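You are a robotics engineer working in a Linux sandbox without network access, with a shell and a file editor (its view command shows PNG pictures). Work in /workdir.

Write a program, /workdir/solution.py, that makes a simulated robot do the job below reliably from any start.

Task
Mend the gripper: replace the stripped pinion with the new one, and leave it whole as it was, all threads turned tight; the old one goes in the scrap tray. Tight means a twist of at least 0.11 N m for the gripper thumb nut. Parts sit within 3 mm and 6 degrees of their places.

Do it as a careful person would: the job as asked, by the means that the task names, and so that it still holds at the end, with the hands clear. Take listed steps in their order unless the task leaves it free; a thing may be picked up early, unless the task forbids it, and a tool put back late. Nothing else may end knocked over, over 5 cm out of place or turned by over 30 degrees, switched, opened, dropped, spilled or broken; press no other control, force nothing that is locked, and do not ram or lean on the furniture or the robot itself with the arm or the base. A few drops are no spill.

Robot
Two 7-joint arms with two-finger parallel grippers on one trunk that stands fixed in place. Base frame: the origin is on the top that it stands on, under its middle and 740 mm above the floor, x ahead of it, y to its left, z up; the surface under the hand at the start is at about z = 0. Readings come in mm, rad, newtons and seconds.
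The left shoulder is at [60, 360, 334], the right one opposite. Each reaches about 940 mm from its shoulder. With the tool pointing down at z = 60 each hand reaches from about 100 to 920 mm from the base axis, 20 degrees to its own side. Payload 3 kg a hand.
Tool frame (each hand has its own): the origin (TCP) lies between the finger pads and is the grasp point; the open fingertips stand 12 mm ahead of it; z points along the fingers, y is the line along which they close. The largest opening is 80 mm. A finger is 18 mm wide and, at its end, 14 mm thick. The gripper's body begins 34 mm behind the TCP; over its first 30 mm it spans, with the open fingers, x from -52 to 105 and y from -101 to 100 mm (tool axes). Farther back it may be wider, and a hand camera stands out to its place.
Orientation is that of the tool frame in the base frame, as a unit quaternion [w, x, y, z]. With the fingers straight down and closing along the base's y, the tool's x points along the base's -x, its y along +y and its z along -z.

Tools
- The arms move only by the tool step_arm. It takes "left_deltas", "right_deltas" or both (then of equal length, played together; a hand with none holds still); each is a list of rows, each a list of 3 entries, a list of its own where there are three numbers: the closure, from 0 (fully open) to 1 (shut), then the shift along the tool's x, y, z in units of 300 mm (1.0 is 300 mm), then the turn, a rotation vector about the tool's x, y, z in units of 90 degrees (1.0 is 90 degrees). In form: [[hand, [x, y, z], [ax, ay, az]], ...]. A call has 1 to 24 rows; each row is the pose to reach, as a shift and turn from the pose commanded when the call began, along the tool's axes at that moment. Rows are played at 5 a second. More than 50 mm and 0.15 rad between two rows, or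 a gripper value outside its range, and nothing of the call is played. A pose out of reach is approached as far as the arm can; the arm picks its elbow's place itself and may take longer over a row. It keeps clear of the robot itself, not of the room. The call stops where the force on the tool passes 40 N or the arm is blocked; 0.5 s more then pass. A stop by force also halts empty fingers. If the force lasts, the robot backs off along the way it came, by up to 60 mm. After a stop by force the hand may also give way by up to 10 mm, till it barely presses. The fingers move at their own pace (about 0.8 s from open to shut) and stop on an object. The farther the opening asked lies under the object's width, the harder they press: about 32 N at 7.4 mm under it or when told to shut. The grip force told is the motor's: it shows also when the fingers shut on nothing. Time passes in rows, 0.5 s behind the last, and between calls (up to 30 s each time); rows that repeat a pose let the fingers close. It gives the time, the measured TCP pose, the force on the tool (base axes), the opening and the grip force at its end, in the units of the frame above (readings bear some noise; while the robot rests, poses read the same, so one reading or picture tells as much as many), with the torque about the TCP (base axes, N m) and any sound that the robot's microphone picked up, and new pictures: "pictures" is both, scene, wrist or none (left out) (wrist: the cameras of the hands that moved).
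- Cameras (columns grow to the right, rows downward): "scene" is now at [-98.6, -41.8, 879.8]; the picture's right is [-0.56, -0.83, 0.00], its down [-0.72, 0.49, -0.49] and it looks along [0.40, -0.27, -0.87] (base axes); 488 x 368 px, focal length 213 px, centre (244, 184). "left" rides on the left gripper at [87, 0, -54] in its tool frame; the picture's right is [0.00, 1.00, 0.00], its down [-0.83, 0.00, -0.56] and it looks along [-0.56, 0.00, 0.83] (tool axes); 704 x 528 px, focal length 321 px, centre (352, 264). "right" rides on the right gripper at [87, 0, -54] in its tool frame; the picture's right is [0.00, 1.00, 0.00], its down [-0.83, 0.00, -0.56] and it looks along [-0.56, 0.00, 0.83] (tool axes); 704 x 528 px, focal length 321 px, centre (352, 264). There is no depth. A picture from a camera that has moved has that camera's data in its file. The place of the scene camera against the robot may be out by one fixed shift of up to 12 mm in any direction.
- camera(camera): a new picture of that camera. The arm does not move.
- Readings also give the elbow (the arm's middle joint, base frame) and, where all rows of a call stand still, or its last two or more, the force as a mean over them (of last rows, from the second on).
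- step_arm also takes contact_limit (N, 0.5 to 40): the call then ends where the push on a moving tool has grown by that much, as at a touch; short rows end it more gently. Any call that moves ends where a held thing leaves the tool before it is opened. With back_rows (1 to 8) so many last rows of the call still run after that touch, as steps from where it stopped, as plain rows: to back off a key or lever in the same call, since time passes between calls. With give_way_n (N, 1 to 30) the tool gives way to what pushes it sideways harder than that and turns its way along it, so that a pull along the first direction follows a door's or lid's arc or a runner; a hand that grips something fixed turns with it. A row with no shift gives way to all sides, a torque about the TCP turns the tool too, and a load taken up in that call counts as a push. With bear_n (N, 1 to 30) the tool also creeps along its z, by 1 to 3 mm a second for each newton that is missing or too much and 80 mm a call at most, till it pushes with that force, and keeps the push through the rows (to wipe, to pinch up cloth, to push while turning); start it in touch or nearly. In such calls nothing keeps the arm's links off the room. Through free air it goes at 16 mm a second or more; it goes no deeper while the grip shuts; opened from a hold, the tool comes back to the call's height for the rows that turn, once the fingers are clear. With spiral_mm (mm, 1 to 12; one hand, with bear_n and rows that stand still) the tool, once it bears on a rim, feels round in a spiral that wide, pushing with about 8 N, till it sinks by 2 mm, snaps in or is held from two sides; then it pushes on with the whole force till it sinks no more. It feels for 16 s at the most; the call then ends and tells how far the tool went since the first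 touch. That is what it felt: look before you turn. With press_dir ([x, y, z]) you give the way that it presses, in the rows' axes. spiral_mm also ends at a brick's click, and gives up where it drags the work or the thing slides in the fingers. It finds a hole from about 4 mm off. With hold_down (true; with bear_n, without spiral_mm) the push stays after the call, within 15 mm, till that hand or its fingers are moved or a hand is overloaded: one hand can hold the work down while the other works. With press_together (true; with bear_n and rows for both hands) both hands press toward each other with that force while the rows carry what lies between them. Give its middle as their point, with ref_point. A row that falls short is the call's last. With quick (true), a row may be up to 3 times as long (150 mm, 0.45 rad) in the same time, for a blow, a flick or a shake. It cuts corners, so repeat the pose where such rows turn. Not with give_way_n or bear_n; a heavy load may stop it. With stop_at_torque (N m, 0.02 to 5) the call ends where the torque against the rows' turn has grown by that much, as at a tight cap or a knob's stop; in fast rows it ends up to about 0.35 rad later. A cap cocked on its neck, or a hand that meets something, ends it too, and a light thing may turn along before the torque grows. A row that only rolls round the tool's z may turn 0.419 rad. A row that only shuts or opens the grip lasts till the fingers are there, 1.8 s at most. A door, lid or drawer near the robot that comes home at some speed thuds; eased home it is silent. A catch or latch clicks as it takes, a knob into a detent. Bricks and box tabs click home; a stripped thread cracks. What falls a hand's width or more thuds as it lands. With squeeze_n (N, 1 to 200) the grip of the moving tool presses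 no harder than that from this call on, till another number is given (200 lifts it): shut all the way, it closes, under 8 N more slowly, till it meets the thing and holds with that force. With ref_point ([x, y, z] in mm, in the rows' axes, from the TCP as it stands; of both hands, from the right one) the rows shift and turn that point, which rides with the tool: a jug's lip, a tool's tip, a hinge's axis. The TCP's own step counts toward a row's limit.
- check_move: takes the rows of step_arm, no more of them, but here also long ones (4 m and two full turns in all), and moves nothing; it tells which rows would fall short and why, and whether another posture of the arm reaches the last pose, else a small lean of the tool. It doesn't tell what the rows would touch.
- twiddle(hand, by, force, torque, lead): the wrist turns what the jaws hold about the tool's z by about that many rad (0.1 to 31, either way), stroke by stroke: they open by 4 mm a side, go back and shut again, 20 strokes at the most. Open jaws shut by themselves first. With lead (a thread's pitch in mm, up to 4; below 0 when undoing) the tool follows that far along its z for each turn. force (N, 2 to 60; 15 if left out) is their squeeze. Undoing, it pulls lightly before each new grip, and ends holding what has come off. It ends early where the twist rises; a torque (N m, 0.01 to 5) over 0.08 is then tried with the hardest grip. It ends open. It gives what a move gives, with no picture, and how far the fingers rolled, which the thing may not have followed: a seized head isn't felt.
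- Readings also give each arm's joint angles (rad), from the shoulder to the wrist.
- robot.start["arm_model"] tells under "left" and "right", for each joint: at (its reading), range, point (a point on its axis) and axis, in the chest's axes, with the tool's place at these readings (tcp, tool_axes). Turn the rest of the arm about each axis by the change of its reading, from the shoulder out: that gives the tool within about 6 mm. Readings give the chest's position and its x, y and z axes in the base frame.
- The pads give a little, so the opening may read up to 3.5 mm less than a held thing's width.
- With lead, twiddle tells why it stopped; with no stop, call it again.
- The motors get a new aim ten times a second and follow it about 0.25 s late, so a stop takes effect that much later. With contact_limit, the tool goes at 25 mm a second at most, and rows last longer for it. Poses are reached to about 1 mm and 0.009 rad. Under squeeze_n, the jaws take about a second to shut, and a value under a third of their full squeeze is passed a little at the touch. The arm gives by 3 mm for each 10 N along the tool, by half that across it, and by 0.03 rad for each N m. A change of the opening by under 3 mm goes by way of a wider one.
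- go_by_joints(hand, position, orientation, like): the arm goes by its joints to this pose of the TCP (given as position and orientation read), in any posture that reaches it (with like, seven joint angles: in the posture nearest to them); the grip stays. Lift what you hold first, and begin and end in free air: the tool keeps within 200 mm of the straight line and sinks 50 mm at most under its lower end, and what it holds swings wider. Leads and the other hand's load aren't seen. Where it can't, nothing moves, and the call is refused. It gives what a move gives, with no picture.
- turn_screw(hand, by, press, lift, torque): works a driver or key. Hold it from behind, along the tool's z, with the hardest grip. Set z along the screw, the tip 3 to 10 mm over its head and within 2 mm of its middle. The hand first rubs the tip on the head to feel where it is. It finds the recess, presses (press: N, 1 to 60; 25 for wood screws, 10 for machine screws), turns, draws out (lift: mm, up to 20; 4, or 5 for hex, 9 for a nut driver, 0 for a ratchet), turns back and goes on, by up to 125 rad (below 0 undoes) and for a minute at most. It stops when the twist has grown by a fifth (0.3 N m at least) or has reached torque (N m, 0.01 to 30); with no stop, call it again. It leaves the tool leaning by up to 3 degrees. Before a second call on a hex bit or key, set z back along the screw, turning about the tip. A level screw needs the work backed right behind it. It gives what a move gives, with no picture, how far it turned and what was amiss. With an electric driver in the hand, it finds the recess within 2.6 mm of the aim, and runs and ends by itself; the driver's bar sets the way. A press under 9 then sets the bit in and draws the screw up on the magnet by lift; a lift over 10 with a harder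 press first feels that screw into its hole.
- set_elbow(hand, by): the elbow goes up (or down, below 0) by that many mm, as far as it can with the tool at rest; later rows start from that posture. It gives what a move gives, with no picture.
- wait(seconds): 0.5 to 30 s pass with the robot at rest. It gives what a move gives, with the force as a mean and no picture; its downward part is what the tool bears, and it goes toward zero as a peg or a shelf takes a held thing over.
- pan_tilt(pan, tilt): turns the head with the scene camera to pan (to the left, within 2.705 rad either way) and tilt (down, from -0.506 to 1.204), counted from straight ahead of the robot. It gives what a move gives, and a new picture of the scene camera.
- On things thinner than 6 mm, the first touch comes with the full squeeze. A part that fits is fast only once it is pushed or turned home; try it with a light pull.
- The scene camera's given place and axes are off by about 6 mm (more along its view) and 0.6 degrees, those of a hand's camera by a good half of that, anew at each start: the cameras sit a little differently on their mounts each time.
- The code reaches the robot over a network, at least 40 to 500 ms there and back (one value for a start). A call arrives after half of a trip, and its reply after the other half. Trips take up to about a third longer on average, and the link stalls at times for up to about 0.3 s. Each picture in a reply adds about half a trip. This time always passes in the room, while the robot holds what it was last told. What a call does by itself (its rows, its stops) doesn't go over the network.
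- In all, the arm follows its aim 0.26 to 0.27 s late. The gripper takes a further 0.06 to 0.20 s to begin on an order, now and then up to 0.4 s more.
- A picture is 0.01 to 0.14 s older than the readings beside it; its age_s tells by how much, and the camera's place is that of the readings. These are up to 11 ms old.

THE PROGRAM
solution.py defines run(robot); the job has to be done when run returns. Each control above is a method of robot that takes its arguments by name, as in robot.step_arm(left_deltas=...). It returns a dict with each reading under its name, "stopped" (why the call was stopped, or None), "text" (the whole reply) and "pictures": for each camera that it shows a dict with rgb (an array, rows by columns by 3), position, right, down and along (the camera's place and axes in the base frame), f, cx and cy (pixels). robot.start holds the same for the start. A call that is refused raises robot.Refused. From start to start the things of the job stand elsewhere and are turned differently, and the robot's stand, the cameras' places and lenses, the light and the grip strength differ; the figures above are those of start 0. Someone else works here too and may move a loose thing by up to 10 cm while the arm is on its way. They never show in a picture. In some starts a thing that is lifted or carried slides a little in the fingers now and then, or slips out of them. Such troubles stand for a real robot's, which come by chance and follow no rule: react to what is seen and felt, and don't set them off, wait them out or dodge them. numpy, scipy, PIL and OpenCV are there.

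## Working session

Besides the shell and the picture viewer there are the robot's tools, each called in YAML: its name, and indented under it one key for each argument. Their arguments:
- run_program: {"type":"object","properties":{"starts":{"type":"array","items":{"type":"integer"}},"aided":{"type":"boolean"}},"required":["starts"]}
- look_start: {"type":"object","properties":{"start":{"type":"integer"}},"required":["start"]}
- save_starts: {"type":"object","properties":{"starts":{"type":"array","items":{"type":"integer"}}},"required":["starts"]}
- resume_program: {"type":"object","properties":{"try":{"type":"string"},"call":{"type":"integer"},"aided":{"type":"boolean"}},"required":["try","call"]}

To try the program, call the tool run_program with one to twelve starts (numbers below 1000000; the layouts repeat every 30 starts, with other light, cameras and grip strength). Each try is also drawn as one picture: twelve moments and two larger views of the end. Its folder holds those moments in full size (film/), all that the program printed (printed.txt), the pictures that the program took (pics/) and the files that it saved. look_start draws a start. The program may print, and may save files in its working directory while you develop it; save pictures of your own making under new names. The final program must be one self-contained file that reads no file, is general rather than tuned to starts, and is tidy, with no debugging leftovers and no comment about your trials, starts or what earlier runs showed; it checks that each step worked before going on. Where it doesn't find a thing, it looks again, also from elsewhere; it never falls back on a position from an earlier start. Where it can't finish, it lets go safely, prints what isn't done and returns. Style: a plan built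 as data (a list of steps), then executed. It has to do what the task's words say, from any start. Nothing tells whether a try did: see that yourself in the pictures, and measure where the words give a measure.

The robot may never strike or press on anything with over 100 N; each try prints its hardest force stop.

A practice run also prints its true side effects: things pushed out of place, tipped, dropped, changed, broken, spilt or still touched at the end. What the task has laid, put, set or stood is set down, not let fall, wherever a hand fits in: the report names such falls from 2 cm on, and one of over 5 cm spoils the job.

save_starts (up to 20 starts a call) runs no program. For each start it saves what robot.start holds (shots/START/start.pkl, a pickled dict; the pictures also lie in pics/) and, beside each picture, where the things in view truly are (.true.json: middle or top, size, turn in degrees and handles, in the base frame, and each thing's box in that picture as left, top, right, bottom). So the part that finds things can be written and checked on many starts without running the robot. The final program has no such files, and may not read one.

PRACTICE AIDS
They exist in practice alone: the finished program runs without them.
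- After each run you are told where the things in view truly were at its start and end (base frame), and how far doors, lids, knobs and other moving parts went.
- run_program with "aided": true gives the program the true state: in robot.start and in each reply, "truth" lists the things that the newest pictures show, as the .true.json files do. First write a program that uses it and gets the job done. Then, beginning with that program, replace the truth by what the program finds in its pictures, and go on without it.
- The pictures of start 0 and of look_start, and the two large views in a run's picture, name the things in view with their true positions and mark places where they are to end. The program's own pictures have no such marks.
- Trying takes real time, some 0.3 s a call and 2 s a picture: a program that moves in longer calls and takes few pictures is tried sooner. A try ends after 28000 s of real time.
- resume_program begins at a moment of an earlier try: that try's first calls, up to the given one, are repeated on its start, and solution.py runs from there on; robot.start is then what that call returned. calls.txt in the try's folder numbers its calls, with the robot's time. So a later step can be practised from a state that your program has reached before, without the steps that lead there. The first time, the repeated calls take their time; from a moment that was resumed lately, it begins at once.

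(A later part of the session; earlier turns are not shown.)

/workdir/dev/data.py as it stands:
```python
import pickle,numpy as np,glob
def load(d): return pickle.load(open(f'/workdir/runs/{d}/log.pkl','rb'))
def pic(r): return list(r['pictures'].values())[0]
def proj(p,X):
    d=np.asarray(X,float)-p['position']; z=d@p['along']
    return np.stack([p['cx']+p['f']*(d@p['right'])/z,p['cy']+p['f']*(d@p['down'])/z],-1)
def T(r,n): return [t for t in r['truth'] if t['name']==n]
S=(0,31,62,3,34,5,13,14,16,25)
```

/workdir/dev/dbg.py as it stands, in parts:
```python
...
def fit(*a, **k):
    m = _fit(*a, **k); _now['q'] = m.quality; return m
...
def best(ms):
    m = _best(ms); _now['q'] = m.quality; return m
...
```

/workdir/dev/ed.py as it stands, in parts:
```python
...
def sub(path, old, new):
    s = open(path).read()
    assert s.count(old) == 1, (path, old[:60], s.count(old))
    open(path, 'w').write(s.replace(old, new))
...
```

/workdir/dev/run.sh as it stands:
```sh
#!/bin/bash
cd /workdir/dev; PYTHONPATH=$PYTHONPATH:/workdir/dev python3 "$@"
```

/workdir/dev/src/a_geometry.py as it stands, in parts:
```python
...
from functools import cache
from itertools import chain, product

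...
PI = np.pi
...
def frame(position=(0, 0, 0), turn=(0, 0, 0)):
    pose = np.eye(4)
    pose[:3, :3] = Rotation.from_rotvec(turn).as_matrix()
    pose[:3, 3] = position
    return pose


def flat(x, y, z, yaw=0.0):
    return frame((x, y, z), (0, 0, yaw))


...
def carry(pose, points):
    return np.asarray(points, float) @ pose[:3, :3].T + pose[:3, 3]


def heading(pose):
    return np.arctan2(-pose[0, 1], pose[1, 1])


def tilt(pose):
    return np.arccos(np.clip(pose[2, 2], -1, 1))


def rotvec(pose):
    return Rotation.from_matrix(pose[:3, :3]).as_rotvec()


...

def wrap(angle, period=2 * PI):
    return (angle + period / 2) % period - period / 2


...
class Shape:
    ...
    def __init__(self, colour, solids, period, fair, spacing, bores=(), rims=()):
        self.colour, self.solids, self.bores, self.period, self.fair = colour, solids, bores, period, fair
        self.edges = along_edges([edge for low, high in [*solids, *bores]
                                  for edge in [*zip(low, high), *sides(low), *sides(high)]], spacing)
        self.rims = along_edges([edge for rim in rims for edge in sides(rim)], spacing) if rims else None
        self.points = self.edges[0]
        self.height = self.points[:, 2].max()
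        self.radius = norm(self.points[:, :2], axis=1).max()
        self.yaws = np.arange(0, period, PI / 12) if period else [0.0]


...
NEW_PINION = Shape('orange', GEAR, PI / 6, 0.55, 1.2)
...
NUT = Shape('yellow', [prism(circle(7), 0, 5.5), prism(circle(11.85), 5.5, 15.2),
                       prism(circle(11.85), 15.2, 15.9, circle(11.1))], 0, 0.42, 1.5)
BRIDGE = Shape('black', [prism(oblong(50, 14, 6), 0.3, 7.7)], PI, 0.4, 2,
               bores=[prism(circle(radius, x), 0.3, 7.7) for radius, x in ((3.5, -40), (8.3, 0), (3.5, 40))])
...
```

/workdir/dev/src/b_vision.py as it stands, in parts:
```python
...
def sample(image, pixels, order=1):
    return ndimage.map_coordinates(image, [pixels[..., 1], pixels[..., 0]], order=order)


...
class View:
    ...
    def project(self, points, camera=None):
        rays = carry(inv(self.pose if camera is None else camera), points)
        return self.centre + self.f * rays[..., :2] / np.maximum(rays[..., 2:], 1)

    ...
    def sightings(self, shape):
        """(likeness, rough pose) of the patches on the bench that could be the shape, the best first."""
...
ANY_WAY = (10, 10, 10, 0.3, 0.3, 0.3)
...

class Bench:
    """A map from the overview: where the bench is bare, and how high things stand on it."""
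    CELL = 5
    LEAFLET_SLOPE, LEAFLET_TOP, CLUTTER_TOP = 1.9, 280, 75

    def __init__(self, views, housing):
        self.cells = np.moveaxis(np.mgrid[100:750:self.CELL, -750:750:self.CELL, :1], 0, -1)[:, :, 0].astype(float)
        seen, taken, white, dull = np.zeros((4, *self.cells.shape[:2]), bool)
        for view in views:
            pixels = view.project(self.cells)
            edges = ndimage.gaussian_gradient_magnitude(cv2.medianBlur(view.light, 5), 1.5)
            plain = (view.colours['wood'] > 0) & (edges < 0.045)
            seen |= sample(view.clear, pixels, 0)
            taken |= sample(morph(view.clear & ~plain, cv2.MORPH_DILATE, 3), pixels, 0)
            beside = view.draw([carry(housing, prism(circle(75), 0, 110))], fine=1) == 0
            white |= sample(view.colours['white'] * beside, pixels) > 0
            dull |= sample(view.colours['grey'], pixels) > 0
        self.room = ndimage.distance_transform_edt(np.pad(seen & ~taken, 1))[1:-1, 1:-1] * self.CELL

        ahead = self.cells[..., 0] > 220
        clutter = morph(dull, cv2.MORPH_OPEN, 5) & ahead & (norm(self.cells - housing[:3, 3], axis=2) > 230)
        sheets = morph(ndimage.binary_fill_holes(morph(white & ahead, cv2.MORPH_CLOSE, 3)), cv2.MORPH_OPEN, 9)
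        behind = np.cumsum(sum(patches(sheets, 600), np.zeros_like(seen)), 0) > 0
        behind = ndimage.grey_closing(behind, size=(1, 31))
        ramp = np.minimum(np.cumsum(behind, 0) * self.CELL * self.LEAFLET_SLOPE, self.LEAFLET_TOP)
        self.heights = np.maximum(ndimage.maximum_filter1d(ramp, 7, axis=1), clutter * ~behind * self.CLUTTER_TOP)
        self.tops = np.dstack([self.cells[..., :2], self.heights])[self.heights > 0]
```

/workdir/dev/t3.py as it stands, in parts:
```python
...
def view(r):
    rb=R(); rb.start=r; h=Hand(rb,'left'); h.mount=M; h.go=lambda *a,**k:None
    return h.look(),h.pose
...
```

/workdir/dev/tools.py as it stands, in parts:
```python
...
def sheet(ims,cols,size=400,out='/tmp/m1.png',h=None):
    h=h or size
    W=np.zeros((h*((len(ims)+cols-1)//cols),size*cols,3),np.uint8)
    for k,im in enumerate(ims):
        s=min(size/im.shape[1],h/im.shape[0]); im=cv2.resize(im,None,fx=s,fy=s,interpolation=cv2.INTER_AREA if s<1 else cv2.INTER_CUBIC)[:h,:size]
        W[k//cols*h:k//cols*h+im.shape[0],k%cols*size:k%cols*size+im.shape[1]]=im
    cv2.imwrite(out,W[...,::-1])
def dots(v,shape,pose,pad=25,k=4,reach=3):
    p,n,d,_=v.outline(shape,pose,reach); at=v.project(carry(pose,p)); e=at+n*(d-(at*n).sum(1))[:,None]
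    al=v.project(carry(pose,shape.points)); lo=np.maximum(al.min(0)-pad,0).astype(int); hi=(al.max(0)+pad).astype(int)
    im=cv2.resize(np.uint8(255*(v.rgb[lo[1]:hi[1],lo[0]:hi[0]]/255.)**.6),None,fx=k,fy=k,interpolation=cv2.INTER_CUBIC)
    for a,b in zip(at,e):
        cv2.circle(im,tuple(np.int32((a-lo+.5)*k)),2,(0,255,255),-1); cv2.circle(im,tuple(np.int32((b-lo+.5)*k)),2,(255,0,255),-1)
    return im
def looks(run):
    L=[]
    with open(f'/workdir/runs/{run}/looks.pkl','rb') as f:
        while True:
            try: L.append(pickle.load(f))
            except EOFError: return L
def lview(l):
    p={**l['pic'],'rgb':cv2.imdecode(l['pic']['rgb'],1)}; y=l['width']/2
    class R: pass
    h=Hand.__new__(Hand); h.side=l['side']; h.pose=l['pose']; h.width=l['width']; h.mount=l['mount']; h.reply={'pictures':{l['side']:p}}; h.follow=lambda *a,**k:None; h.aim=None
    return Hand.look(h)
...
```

```bash
cd /workdir/dev; cat > t.py <<'E'
from tools import *
L=looks('029_start68'); ims=[]
for l in L:
    if 20<=l['n']<=28:
        v=lview(l); im=np.uint8(v.rgb).copy(); m=v.colours['black']>0
        cs,_=cv2.findContours(np.uint8(m),cv2.RETR_LIST,cv2.CHAIN_APPROX_NONE); cv2.drawContours(im,cs,-1,(255,0,255),1)
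        cv2.putText(im,str(l['n']),(5,30),0,1,(255,0,0),2); ims.append(im)
        print(l['n'],l['pose'][:3,3],[(round(a,2),p[:2,3].round(),round(np.degrees(heading(p)))) for a,p in v.sightings(BRIDGE)])
sheet(ims,3,560,h=420)
E
./run.sh t.py
```

```text
20 [ 358.5 -115.3  134.1] []
21 [216.9  46.3  80.1] [(np.float64(0.49), array([332., -90.]), 0), (np.float64(0.47), array([209.,  72.]), 30)]
22 [208.6  70.9  79.9] [(np.float64(0.52), array([193.,  63.]), 15)]
23 [208.3  71.5  79.7] [(np.float64(0.65), array([307., -82.]), 60)]
24 [217.   46.3 169.9] [(np.float64(0.88), array([185.,  49.]), 0), (np.float64(0.71), array([22.,  3.]), 90), (np.float64(0.5), array([ 433., -327.]), 120), (np.float64(0.37), array([336., -99.]), 0)]
25 [185.1  49.7  79.9] [(np.float64(0.55), array([297., -86.]), 75), (np.float64(0.47), array([212.,  73.]), 30), (np.float64(0.38), array([41., -1.]), 120)]
26 [211.2  72.4  79.8] [(np.float64(0.52), array([193.,  62.]), 15), (np.float64(0.37), array([288., -91.]), 60)]
27 [211.6  72.3  80.3] [(np.float64(0.67), array([311., -80.]), 60)]
28 [ 22.3   2.5 360.1] [(np.float64(0.77), array([179.,  46.]), 0), (np.float64(0.44), array([-331., -549.]), 15)]
```

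View /tmp/m1.png

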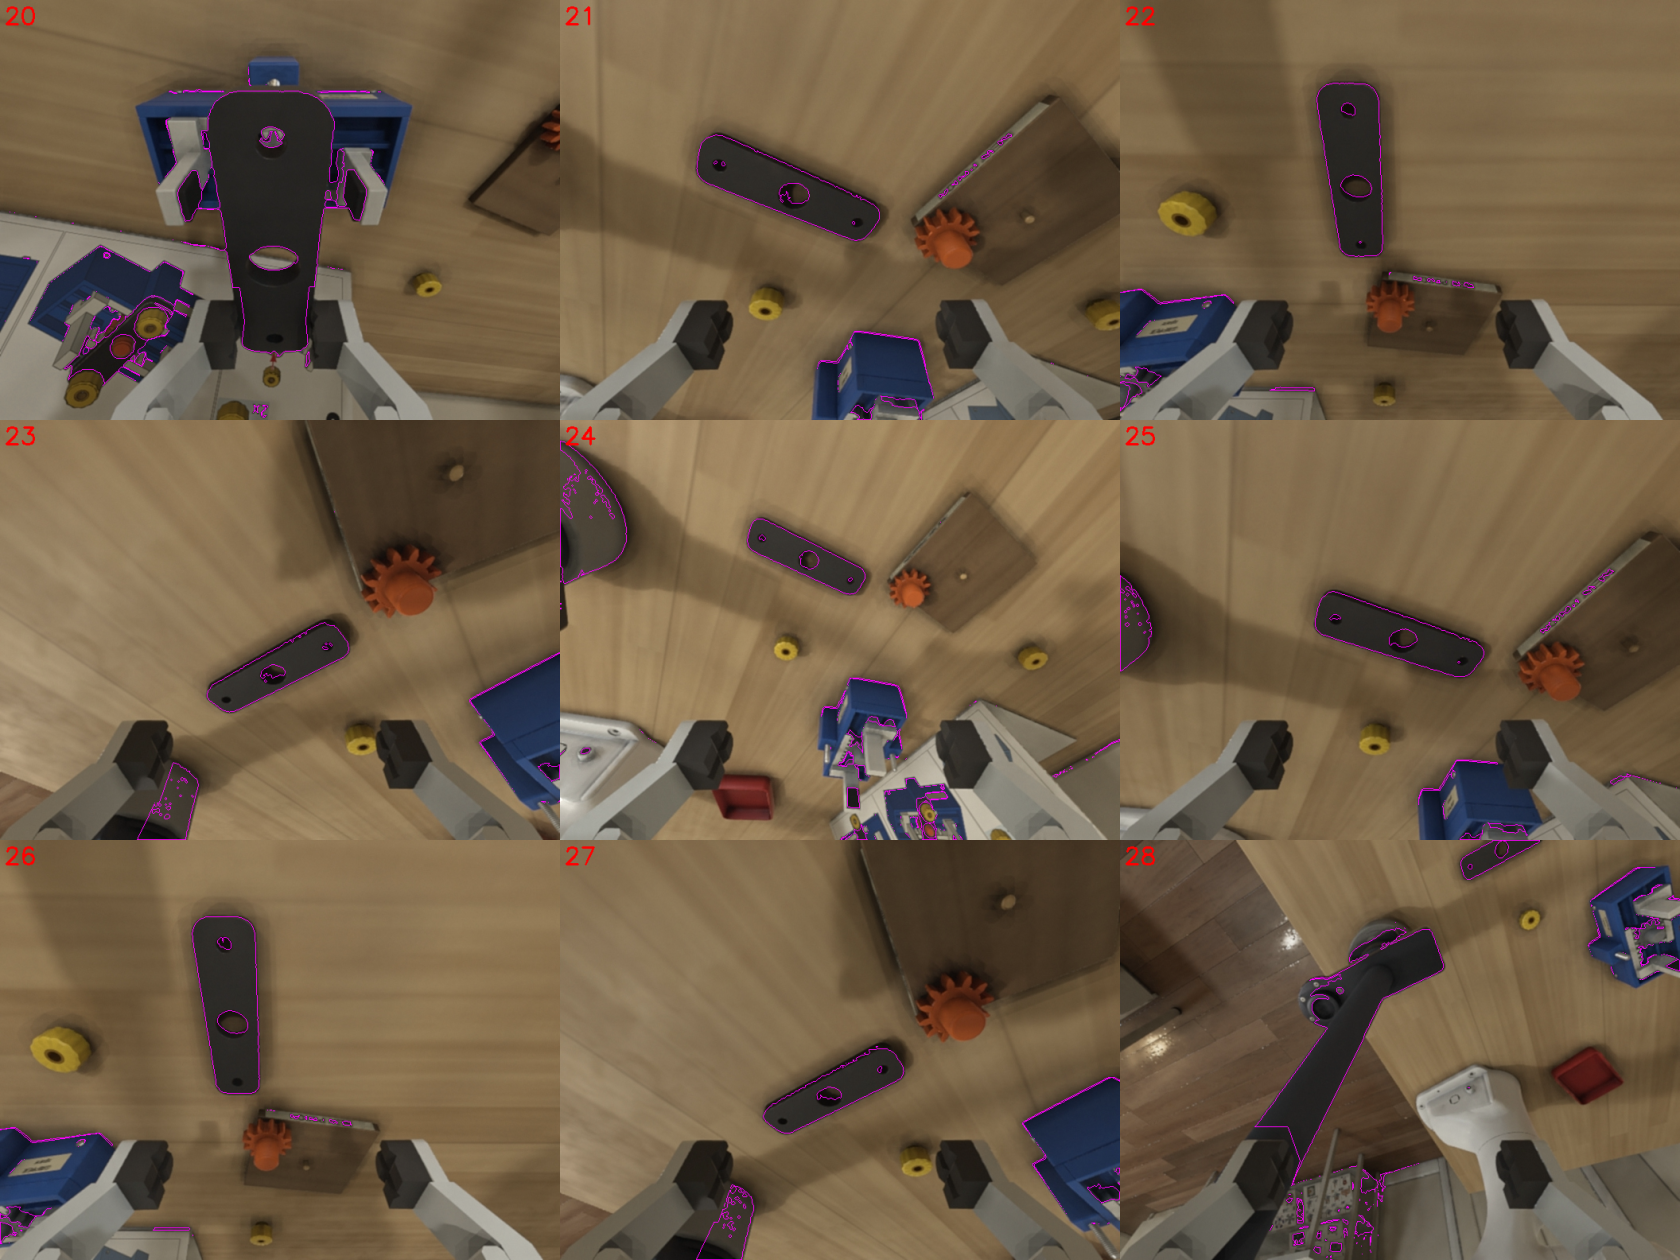

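```bash
cd /workdir/dev; cat > t.py <<'E'
from tools import *
L=looks('029_start63'); ims=[]
for l in L:
    if l['n'] in (19,20,21,27,29,31):
        v=lview(l); im=np.uint8(255*(v.rgb/255)**.7).copy(); m=v.colours['black']>0
        cs,_=cv2.findContours(np.uint8(m),cv2.RETR_LIST,cv2.CHAIN_APPROX_NONE); cv2.drawContours(im,cs,-1,(255,0,255),1)
        im=im[60:480,100:620].copy(); cv2.putText(im,str(l['n']),(5,30),0,1,(255,0,0),2); ims.append(im)
sheet(ims,3,520,h=420)
for t in L[19]['truth']: print(t)
for t in looks('029_start68')[23]['truth']: 
    if 'pinion' in t['name']: print(t)
E
./run.sh t.py; grep -B3 -A3 "left the tool\|slipped" /workdir/runs/0[12]*/out.txt | grep -v "   x " | grep "left the tool\|FAULT.*slipped" | sed 's/   */ /g; s,/workdir/runs/,,' | cut -c1-190
```

```text
{'name': 'gripper housing', 'centre': [320.0, 38.0, 33.0], 'size': [140.0, 100.0, 67.0], 'yaw': -63.0, 'tilt': 0, 'foot_top_z': [0.0, 67.0]}
{'name': 'gripper jaw', 'centre': [319.0, 23.0, 65.0], 'size': [77.0, 34.0, 58.0], 'yaw': -63.0, 'tilt': 0, 'foot_top_z': [36.0, 94.0]}
{'name': 'gripper jaw', 'centre': [321.0, 53.0, 65.0], 'size': [77.0, 34.0, 58.0], 'yaw': 117.0, 'tilt': 0, 'foot_top_z': [36.0, 94.0]}
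{'name': 'pinion', 'centre': [313.0, 392.0, 12.0], 'size': [35.0, 35.0, 24.0], 'yaw': 135.0, 'tilt': 0, 'foot_top_z': [0.0, 25.0]}
{'name': 'bearing bridge', 'centre': [325.0, 24.0, 61.0], 'size': [28.0, 102.0, 8.0], 'yaw': -84.0, 'tilt': 25, 'foot_top_z': [46.0, 76.0]}
{'name': 'gripper thumb nut', 'centre': [221.0, -61.0, 8.0], 'size': [24.0, 24.0, 16.0], 'yaw': 1.0, 'tilt': 0, 'foot_top_z': [0.0, 16.0]}
{'name': 'gripper thumb nut', 'centre': [280.0, -105.0, 8.0], 'size': [24.0, 24.0, 16.0], 'yaw': 87.0, 'tilt': 0, 'foot_top_z': [0.0, 16.0]}
{'name': 'stripped pinion', 'centre': [320.0, 37.0, 48.0], 'size': [35.0, 35.0, 24.0], 'yaw': -66.0, 'tilt': 0, 'foot_top_z': [36.0, 61.0]}
{'name': 'grip scrap tray', 'top': [389.0, -225.0, 4.0], 'size': [114.0, 84.0], 'yaw': -95.0}
{'name': 'gripper leaflet', 'centre': [591.0, 64.0, 133.0], 'size': [420.0, 193.0, 265.0], 'yaw': -83.0, 'tilt': 0, 'foot_top_z': [0.0, 265.0]}
{'name': 'pinion board', 'centre': [370.0, 282.0, 7.0], 'size': [90.0, 90.0, 14.0], 'yaw': -94.0, 'tilt': 0, 'foot_top_z': [0.0, 14.0]}
{'name': 'scrap tray', 'centre': [389.0, -225.0, 12.0], 'size': [120.0, 90.0, 24.0], 'yaw': -95.0, 'tilt': 0, 'foot_top_z': [0.0, 24.0]}
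{'name': 'pinion', 'centre': [278.0, 67.0, 20.0], 'size': [35.0, 35.0, 24.0], 'yaw': 168.0, 'tilt': 0, 'foot_top_z': [8.0, 33.0]}
{'name': 'stripped pinion', 'centre': [332.0, -122.0, 48.0], 'size': [35.0, 35.0, 24.0], 'yaw': -76.0, 'tilt': 0, 'foot_top_z': [36.0, 61.0]}
{'name': 'pinion board', 'centre': [313.0, 97.0, 7.0], 'size': [90.0, 90.0, 14.0], 'yaw': -100.0, 'tilt': 0, 'foot_top_z': [0.0, 14.0]}
017_start26/out.txt: 661.0 c408 ! {} row 23 (right hand): the held thing left the tool; [378.7, -409.7, 79.3] yaw 2.46 F [0.6, 0.9, 0.6] w 7.4
017_start26/out.txt: 661.0 c408 FAULT put the stripped pinion in the scrap tray the stripped pinion slipped out of the fingers
017_start26/out.txt: 862.3 c526 FAULT put on the bearing bridge the bearing bridge slipped out of the fingers
017_start3/out.txt: 385.2 c275 ! {} row 10 (right hand): the held thing left the tool; [183.5, 122.0, 133.9] yaw 1.76 F [-0.7, -0.3, 0.2] w 19.1
017_start3/out.txt: 385.2 c275 FAULT take off the bearing bridge the bearing bridge slipped out of the fingers
029_start60/out.txt: 352.3 c270 FAULT take off the second thumb nut the second thumb nut slipped out of the fingers
029_start60/out.txt: 386.8 c301 FAULT take off the bearing bridge the bearing bridge slipped out of the fingers
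029_start63/out.txt: 402.4 c301 ! {} row 4 (right hand): the held thing left the tool; t [341.8, 47.9, 135.4] yaw 0.48 F [0.8, -0.1, -1.1] w 18.8
029_start63/out.txt: 402.4 c301 FAULT take off the bearing bridge the bearing bridge slipped out of the fingers
029_start68/out.txt: 418.8 c314 ! {'contact_limit': 4} row 7 (left hand): the held thing left the tool; th [216.6, 46.0, 43.5] yaw 0.00 F [0.1, 0.7, 0.2] w 18.3
029_start68/out.txt: 418.8 c314 FAULT take off the bearing bridge the bearing bridge slipped out of the fingers
029_start86/out.txt: 259.6 c231 ! {'contact_limit': 4} row 9 (left hand): the held thing left the tool; th [279.8, -74.9, 28.8] yaw -1.96 F [-0.5, 0.1, 1.0] w 14.8
029_start86/out.txt: 259.6 c231 FAULT take off the first thumb nut the first thumb nut slipped out of the fingers
```

View /tmp/m1.png

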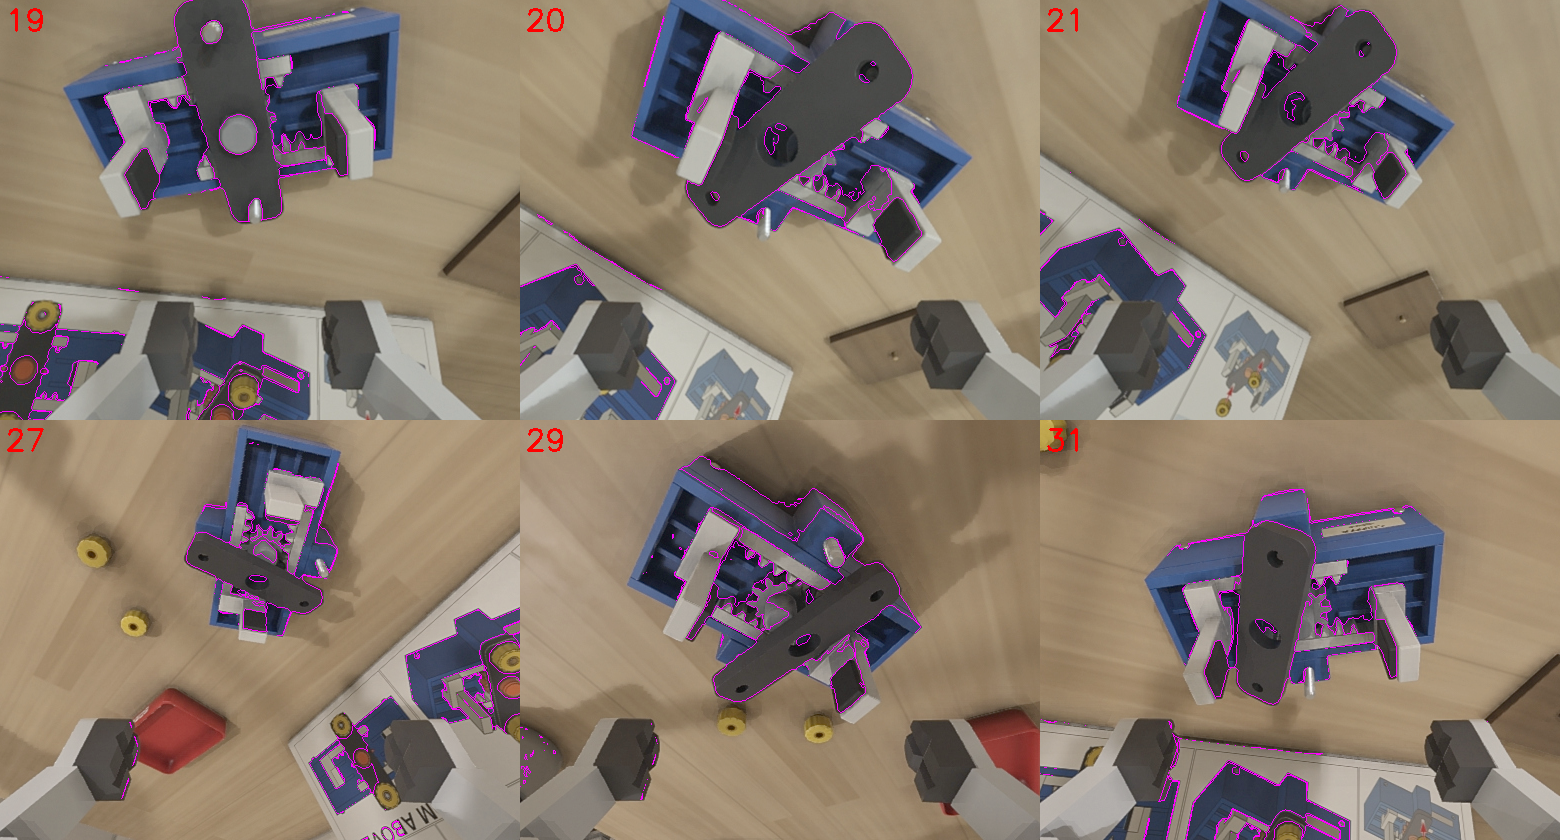

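```bash
cd /workdir/dev; cp -r src src_029; cat ed.py; cat > e30.py <<'E'
from ed import *
sub(A,"from itertools import chain, product","from itertools import chain, islice, product")
sub(A,"""        self.height = self.points[:, 2].max()
""","""        self.height = self.points[:, 2].max()
        self.middle = np.array([0, 0, self.height / 2])
""")
sub(A,"""def wrap(angle""",'''def alike(a, b, shift, turn):
    return norm(a[:3, 3] - b[:3, 3]) < shift and norm(rotvec(inv(a) @ b)) < turn


def wrap(angle''')
sub(B,"""class Bench:""",'''def stances(shape):
    """Poses about its middle that cover the ways in which a shape may lie."""
    leans = (0.25, 0.5, 0.85, PI / 2) + (() if shape is BRIDGE else (2.2, 2.7))
    tips = [(0, 0), *product(leans, np.arange(8) * PI / 4)] + ([] if shape is BRIDGE else [(PI, 0)])
    return [flat(0, 0, 0, toward) @ frame(turn=(0, lean, 0)) @ flat(0, 0, -shape.height / 2, spin - toward)
            for lean, toward in tips for spin in shape.yaws]


def guesses(views, shape, centre, taken):
    """Poses round the centre, and off the taken points, at which the views show the shape's colour; the likeliest first."""
    step = 2.5
    cells = np.moveaxis(np.mgrid[-150:150:step, -150:150:step, -10:110:step], 0, -1) + (*centre[:2], 0)
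    votes = np.mean([sample(view.colours[shape.colour], view.project(cells)) for view in views], 0)
    dense = ndimage.gaussian_filter(votes, 2)[::2, ::2, ::2]
    middles = cells[::2, ::2, ::2]
    keep = (dense > -0.2) & (norm(middles[..., :2] - centre[:2], axis=-1) < 115) & (abs(middles[..., 2] - 45) < 43)
    for point in taken:
        keep &= norm((middles - point) * (1, 1, 0.5), axis=-1) > 17
    middles = middles[keep][np.argsort(-dense[keep])[:1500]]

    outline = shape.points[::len(shape.points) // 60] - shape.middle
    core, halo = (shape.middle + outline * (1 + by / abs(outline).max(0)) for by in (-1.5, 6))
    options = []
    for stance in stances(shape) if len(middles) else ():
        def vote(points):
            spots = np.round((middles[:, None] + carry(stance, points) - cells[0, 0, 0]) / step).astype(int)
            return votes.ravel()[np.ravel_multi_index(np.moveaxis(spots, -1, 0), votes.shape, mode='clip')].mean(1)

        sunk = np.maximum(-3 - middles[:, 2] - carry(stance, shape.points)[:, 2].min(), 0)
        score = vote(core) - 0.5 * vote(halo) - 0.1 * sunk - 0.05 * min(tilt(stance), 1)
        options += [(score[k], frame(middles[k]) @ stance) for k in np.argsort(-score)[:4]]
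    given = []
    for _, pose in sorted(options, key=lambda option: -option[0]):
        if not any(alike(pose, other, 12, 0.45) for other in given):
            given.append(pose)
            yield pose


def recognise(views, shape, centre, taken):
    """The best match for a part that lies any way up near the centre; None if there is no good one."""
    matches = []
    for guess in islice(guesses(views, shape, centre, taken), 20):
        match = fit(views, shape, guess, ANY_WAY, axes=frame(carry(guess, shape.middle)))
        match.quality -= 0.1 * max(-2 - carry(match.pose, shape.points)[:, 2].min(), 0) + 0.04 * min(tilt(match.pose), 1)
        if match.quality >= shape.fair and all(norm(carry(match.pose, shape.middle) - point) > 12 for point in taken):
            matches.append(match)
    return best(matches) if matches else None


class Bench:''')
E
./run.sh e30.py; cat > t30.py <<'E'
from tools import *
def test(run,ns,shape,name,centre):
    L={l['n']:l for l in looks(run)}; vs=[lview(L[n]) for n in ns]
    tr=[t for n in ns for t in L[n]['truth'] if t['name']==name]; t=min(tr,key=lambda t:norm(np.array(t['centre'][:2])-centre))
    print(run,t['centre'],t['yaw'],t['tilt']); t0=time.time()
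    G=list(islice(guesses(vs,shape,np.array(centre),[]),20)); print('guess time',time.time()-t0)
    for g in G[:10]:
        t0=time.time(); m=fit(vs,shape,g,ANY_WAY,axes=frame(carry(g,shape.middle)))
        print(carry(g,shape.middle),'%4.0f %3.0f'%(np.degrees(heading(g)),np.degrees(tilt(g))),'->',carry(m.pose,shape.middle),'%4.0f %3.0f q%.2f'%(np.degrees(heading(m.pose)),np.degrees(tilt(m.pose)),m.quality),'%.2fs'%(time.time()-t0))
test('029_start68',(21,22,23),BRIDGE,'bearing bridge',(216,46))
test('029_start63',(29,30,31),BRIDGE,'bearing bridge',(341,47))
test('029_start68',(21,22,23),NUT,'gripper thumb nut',(216,20))
test('029_start68',(21,22,23),NEW_PINION,'pinion',(216,46))
E
./run.sh t30.py
```

```text
A, B, C, D = ['/workdir/dev/src/' + n for n in ('a_geometry.py', 'b_vision.py', 'c_hand.py', 'd_job.py')]
def sub(path, old, new):
    s = open(path).read()
    assert s.count(old) == 1, (path, old[:60], s.count(old))
    open(path, 'w').write(s.replace(old, new))
def cut(path, start, end, new):
    s = open(path).read()
    assert s.count(start) == 1, (path, start[:60], s.count(start))
    a = s.index(start); b = s.index(end, a)
    open(path, 'w').write(s[:a] + new + s[b:])
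029_start68 [190.0, 49.0, 4.0] -90.0 0
guess time 2.1676833629608154
[191.  46.  10.]    0  49 -> [188.84  49.11   6.89]   -1  15 q0.57 0.11s
[191.  61.  10.]    0  49 -> [189.51  55.71  -0.39]   -6  53 q0.22 0.10s
[191.  56.  15.]   45  90 -> [190.15  56.02  13.42] -180 105 q0.29 0.10s
[181.  51.  10.]   -0   0 -> [189.13  49.35   4.35]   -0   0 q0.71 0.11s
[191.  51.  20.]  158  49 -> [189.96  50.04  12.17]  179  29 q0.37 0.10s
[191.  56.  15.]   45  90 -> [190.23  55.74  13.37]    0  75 q0.30 0.09s
[186.  51.  10.]  165  14 -> [189.13  49.37   4.38]  180   0 q0.71 0.12s
[186.  51.  20.]   22  49 -> [186.81  48.96  14.11]   -0  39 q0.34 0.10s
[196.  56.  15.]   -1  14 -> [189.14  49.35   4.39]   -0   0 q0.72 0.12s
[181.  56.  10.]    0  29 -> [186.37  49.     4.53]   -1  19 q0.22 0.12s
029_start63 [325.0, 24.0, 61.0] -84.0 25
guess time 2.0378167629241943
[326.  22.  55.]   17  29 -> [326.93  25.2   61.78]    9  25 q0.23 0.11s
[326.  22.  55.]   -0  14 -> [326.07  24.54  57.71]    5  12 q0.20 0.11s
[331.  32.  60.]   90  90 -> [332.47  29.74  62.14]   80  93 q0.13 0.10s
[336.  27.  60.]   -4  29 -> [331.61  28.46  64.7 ]    4  29 q0.26 0.10s
[331.  27.  60.]   90  90 -> [331.32  27.41  60.94]   85  90 q0.17 0.09s
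[326.  17.  45.]   90  90 -> [328.08  20.09  50.54]   62  98 q0.26 0.10s
[331.  17.  40.]   22  49 -> [327.46  24.08  57.7 ]   11  23 q0.23 0.09s
[326.  22.  50.]  156  49 -> [322.73  23.91  53.27]  163  45 q0.13 0.09s
[326.  32.  70.]   90  90 -> [325.7   35.07  75.55]   72  86 q0.22 0.10s
[321.  17.  40.]  156  49 -> [320.07  19.32  45.95]  155  48 q0.14 0.09s
029_start68 [205.0, -45.0, 8.0] 108.0 0
guess time 0.3595414161682129
[201. -45.  10.]  -45  90 -> [202.83 -43.43   9.96]  -47  87 q0.66 0.10s
[201. -45.  10.]   -0  90 -> [201.8  -44.41  10.99]  -11 103 q0.51 0.09s
[206. -45.  10.]   -0  90 -> [206.83 -47.14   8.35]  -13  68 q0.60 0.09s
[206. -45.  10.]    1  14 -> [204.26 -45.25   8.34]  -11   1 q0.98 0.09s
[206. -45.  10.]    0  49 -> [204.07 -44.14   8.81]   -4  66 q0.70 0.09s
[206. -45.  10.]  -12  49 -> [205.38 -47.99   8.02]  -22  52 q0.65 0.11s
[201. -45.  15.]   75 126 -> [203.07 -46.59  12.45]   80 134 q0.48 0.09s
[201. -40.  15.]   -0 126 -> [202.64 -44.89  11.49]  -17 126 q0.75 0.09s
[206. -45.  10.]   75 126 -> [205.06 -43.45  11.59]   92 123 q0.74 0.10s
[206. -45.  10.]   -0  49 -> [205.91 -45.91   8.46]  -22  45 q0.62 0.10s
029_start68 [278.0, 67.0, 20.0] 168.0 0
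guess time 0.5784361362457275
[276.  66.  20.]   15  14 -> [277.78  66.75  20.74]   18   0 q0.91 0.11s
[281.  66.  15.]  -91 126 -> [280.81  64.39   9.92]  -97 143 q0.30 0.12s
[276.  71.  20.]    4  49 -> [273.87  70.15  19.12]    6  54 q0.25 0.13s
[281.  66.  20.]   16  14 -> [277.77  66.76  20.76]   18   0 q0.91 0.11s
[281.  66.  15.]   -9 126 -> [280.99  68.39  14.24]    3 121 q0.25 0.13s
[271.  66.  20.]   10  49 -> [273.5   68.03  21.58]   15  30 q0.36 0.13s
[276.  66.  20.]   17  29 -> [277.77  66.75  20.75]   18   0 q0.91 0.11s
[276.  66.  15.]   64 126 -> [274.05  65.56  16.49]   54 113 q0.22 0.11s
[281.  66.  15.]  -45  90 -> [282.34  63.    13.49]  -44  92 q0.24 0.12s
[276.  66.  15.]  163 155 -> [278.15  65.95  10.2 ]  167 166 q0.45 0.13s
```

```bash
cd /workdir/dev; cat > t30.py <<'E'
from tools import *
def test(run,ns,shape,name,centre,mount=None):
    L={l['n']:l for l in looks(run)}
    vs=[lview({**L[n],'mount':L[mount or n]['mount']}) for n in ns]
    tr=[t for n in ns for t in L[n]['truth'] if t['name']==name]; t=min(tr,key=lambda t:norm(np.array(t['centre'][:2])-centre))
    print(run,t['centre'],t['yaw'],t['tilt']); t0=time.time()
    G=list(islice(guesses(vs,shape,np.array(centre),[]),20)); print('guess time',time.time()-t0); ms=[]
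    for g in G[:20]:
        t0=time.time(); m=fit(vs,shape,g,ANY_WAY,axes=frame(carry(g,shape.middle))); ms.append(m)
        print(carry(g,shape.middle),'%4.0f %3.0f'%(np.degrees(heading(g)),np.degrees(tilt(g))),'->',carry(m.pose,shape.middle),'%4.0f %3.0f q%.2f'%(np.degrees(heading(m.pose)),np.degrees(tilt(m.pose)),m.quality),'%.2fs'%(time.time()-t0))
    sheet([dots(v,shape,best(ms).pose) for v in vs],3,520)
test('029_start63',(29,30,31),BRIDGE,'bearing bridge',(341,47),33)
E
./run.sh t30.py
```

```text
029_start63 [325.0, 24.0, 61.0] -84.0 25
guess time 1.75111722946167
[326.  22.  55.]   17  29 -> [324.35  24.35  61.4 ]    6  25 q0.66 0.08s
[331.  22.  50.]   90  90 -> [325.67  20.17  51.2 ]   43  78 q0.26 0.09s
[326.  17.  50.]   -0  14 -> [324.38  24.34  61.37]    6  25 q0.67 0.09s
[326.  22.  55.]   90  90 -> [325.34  21.92  53.24]   49 101 q0.24 0.09s
[331.  12.  35.]   90  90 -> [327.17  14.37  41.25]   57 101 q0.21 0.09s
[326.  27.  60.]   -4  29 -> [324.45  24.36  61.39]    6  25 q0.66 0.08s
[326.  27.  65.]   90  90 -> [325.66  27.77  63.54]   87  88 q0.21 0.09s
[326.  27.  60.]   16  14 -> [324.4   24.38  61.38]    6  24 q0.63 0.10s
[326.  22.  60.]  162  29 -> [326.26  24.02  59.12]  175  23 q0.30 0.09s
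[331.  17.  40.]   41  49 -> [324.41  24.33  61.31]    6  25 q0.64 0.09s
[321.  17.  45.]  156  49 -> [321.71  20.03  51.7 ]  169  34 q0.15 0.09s
[326.  17.  35.]   90  90 -> [327.88  15.08  41.88]   86  87 q0.16 0.09s
[316.  17.  50.]   12  29 -> [319.99  22.13  57.74]   11  20 q0.22 0.09s
[321.  22.  55.]   22  49 -> [324.22  24.91  60.14]    8  13 q0.37 0.10s
[326.   7.  40.]   45  90 -> [326.1    6.65  38.57]   62  84 q0.17 0.09s
[316.  12.  40.]   90  90 -> [311.69  12.69  46.53]   81  85 q0.16 0.09s
[331.  17.  50.]  139  49 -> [330.99  17.97  52.28]  140  45 q0.13 0.08s
[321.  17.  45.]   16  14 -> [319.84  18.56  52.59]   18  14 q0.25 0.09s
[336.  22.  45.]  167  29 -> [334.1   21.4   49.91]  171  30 q0.18 0.09s
[336.  12.  40.]  158  49 -> [336.39   8.06  35.37]  159  54 q0.08 0.08s
```

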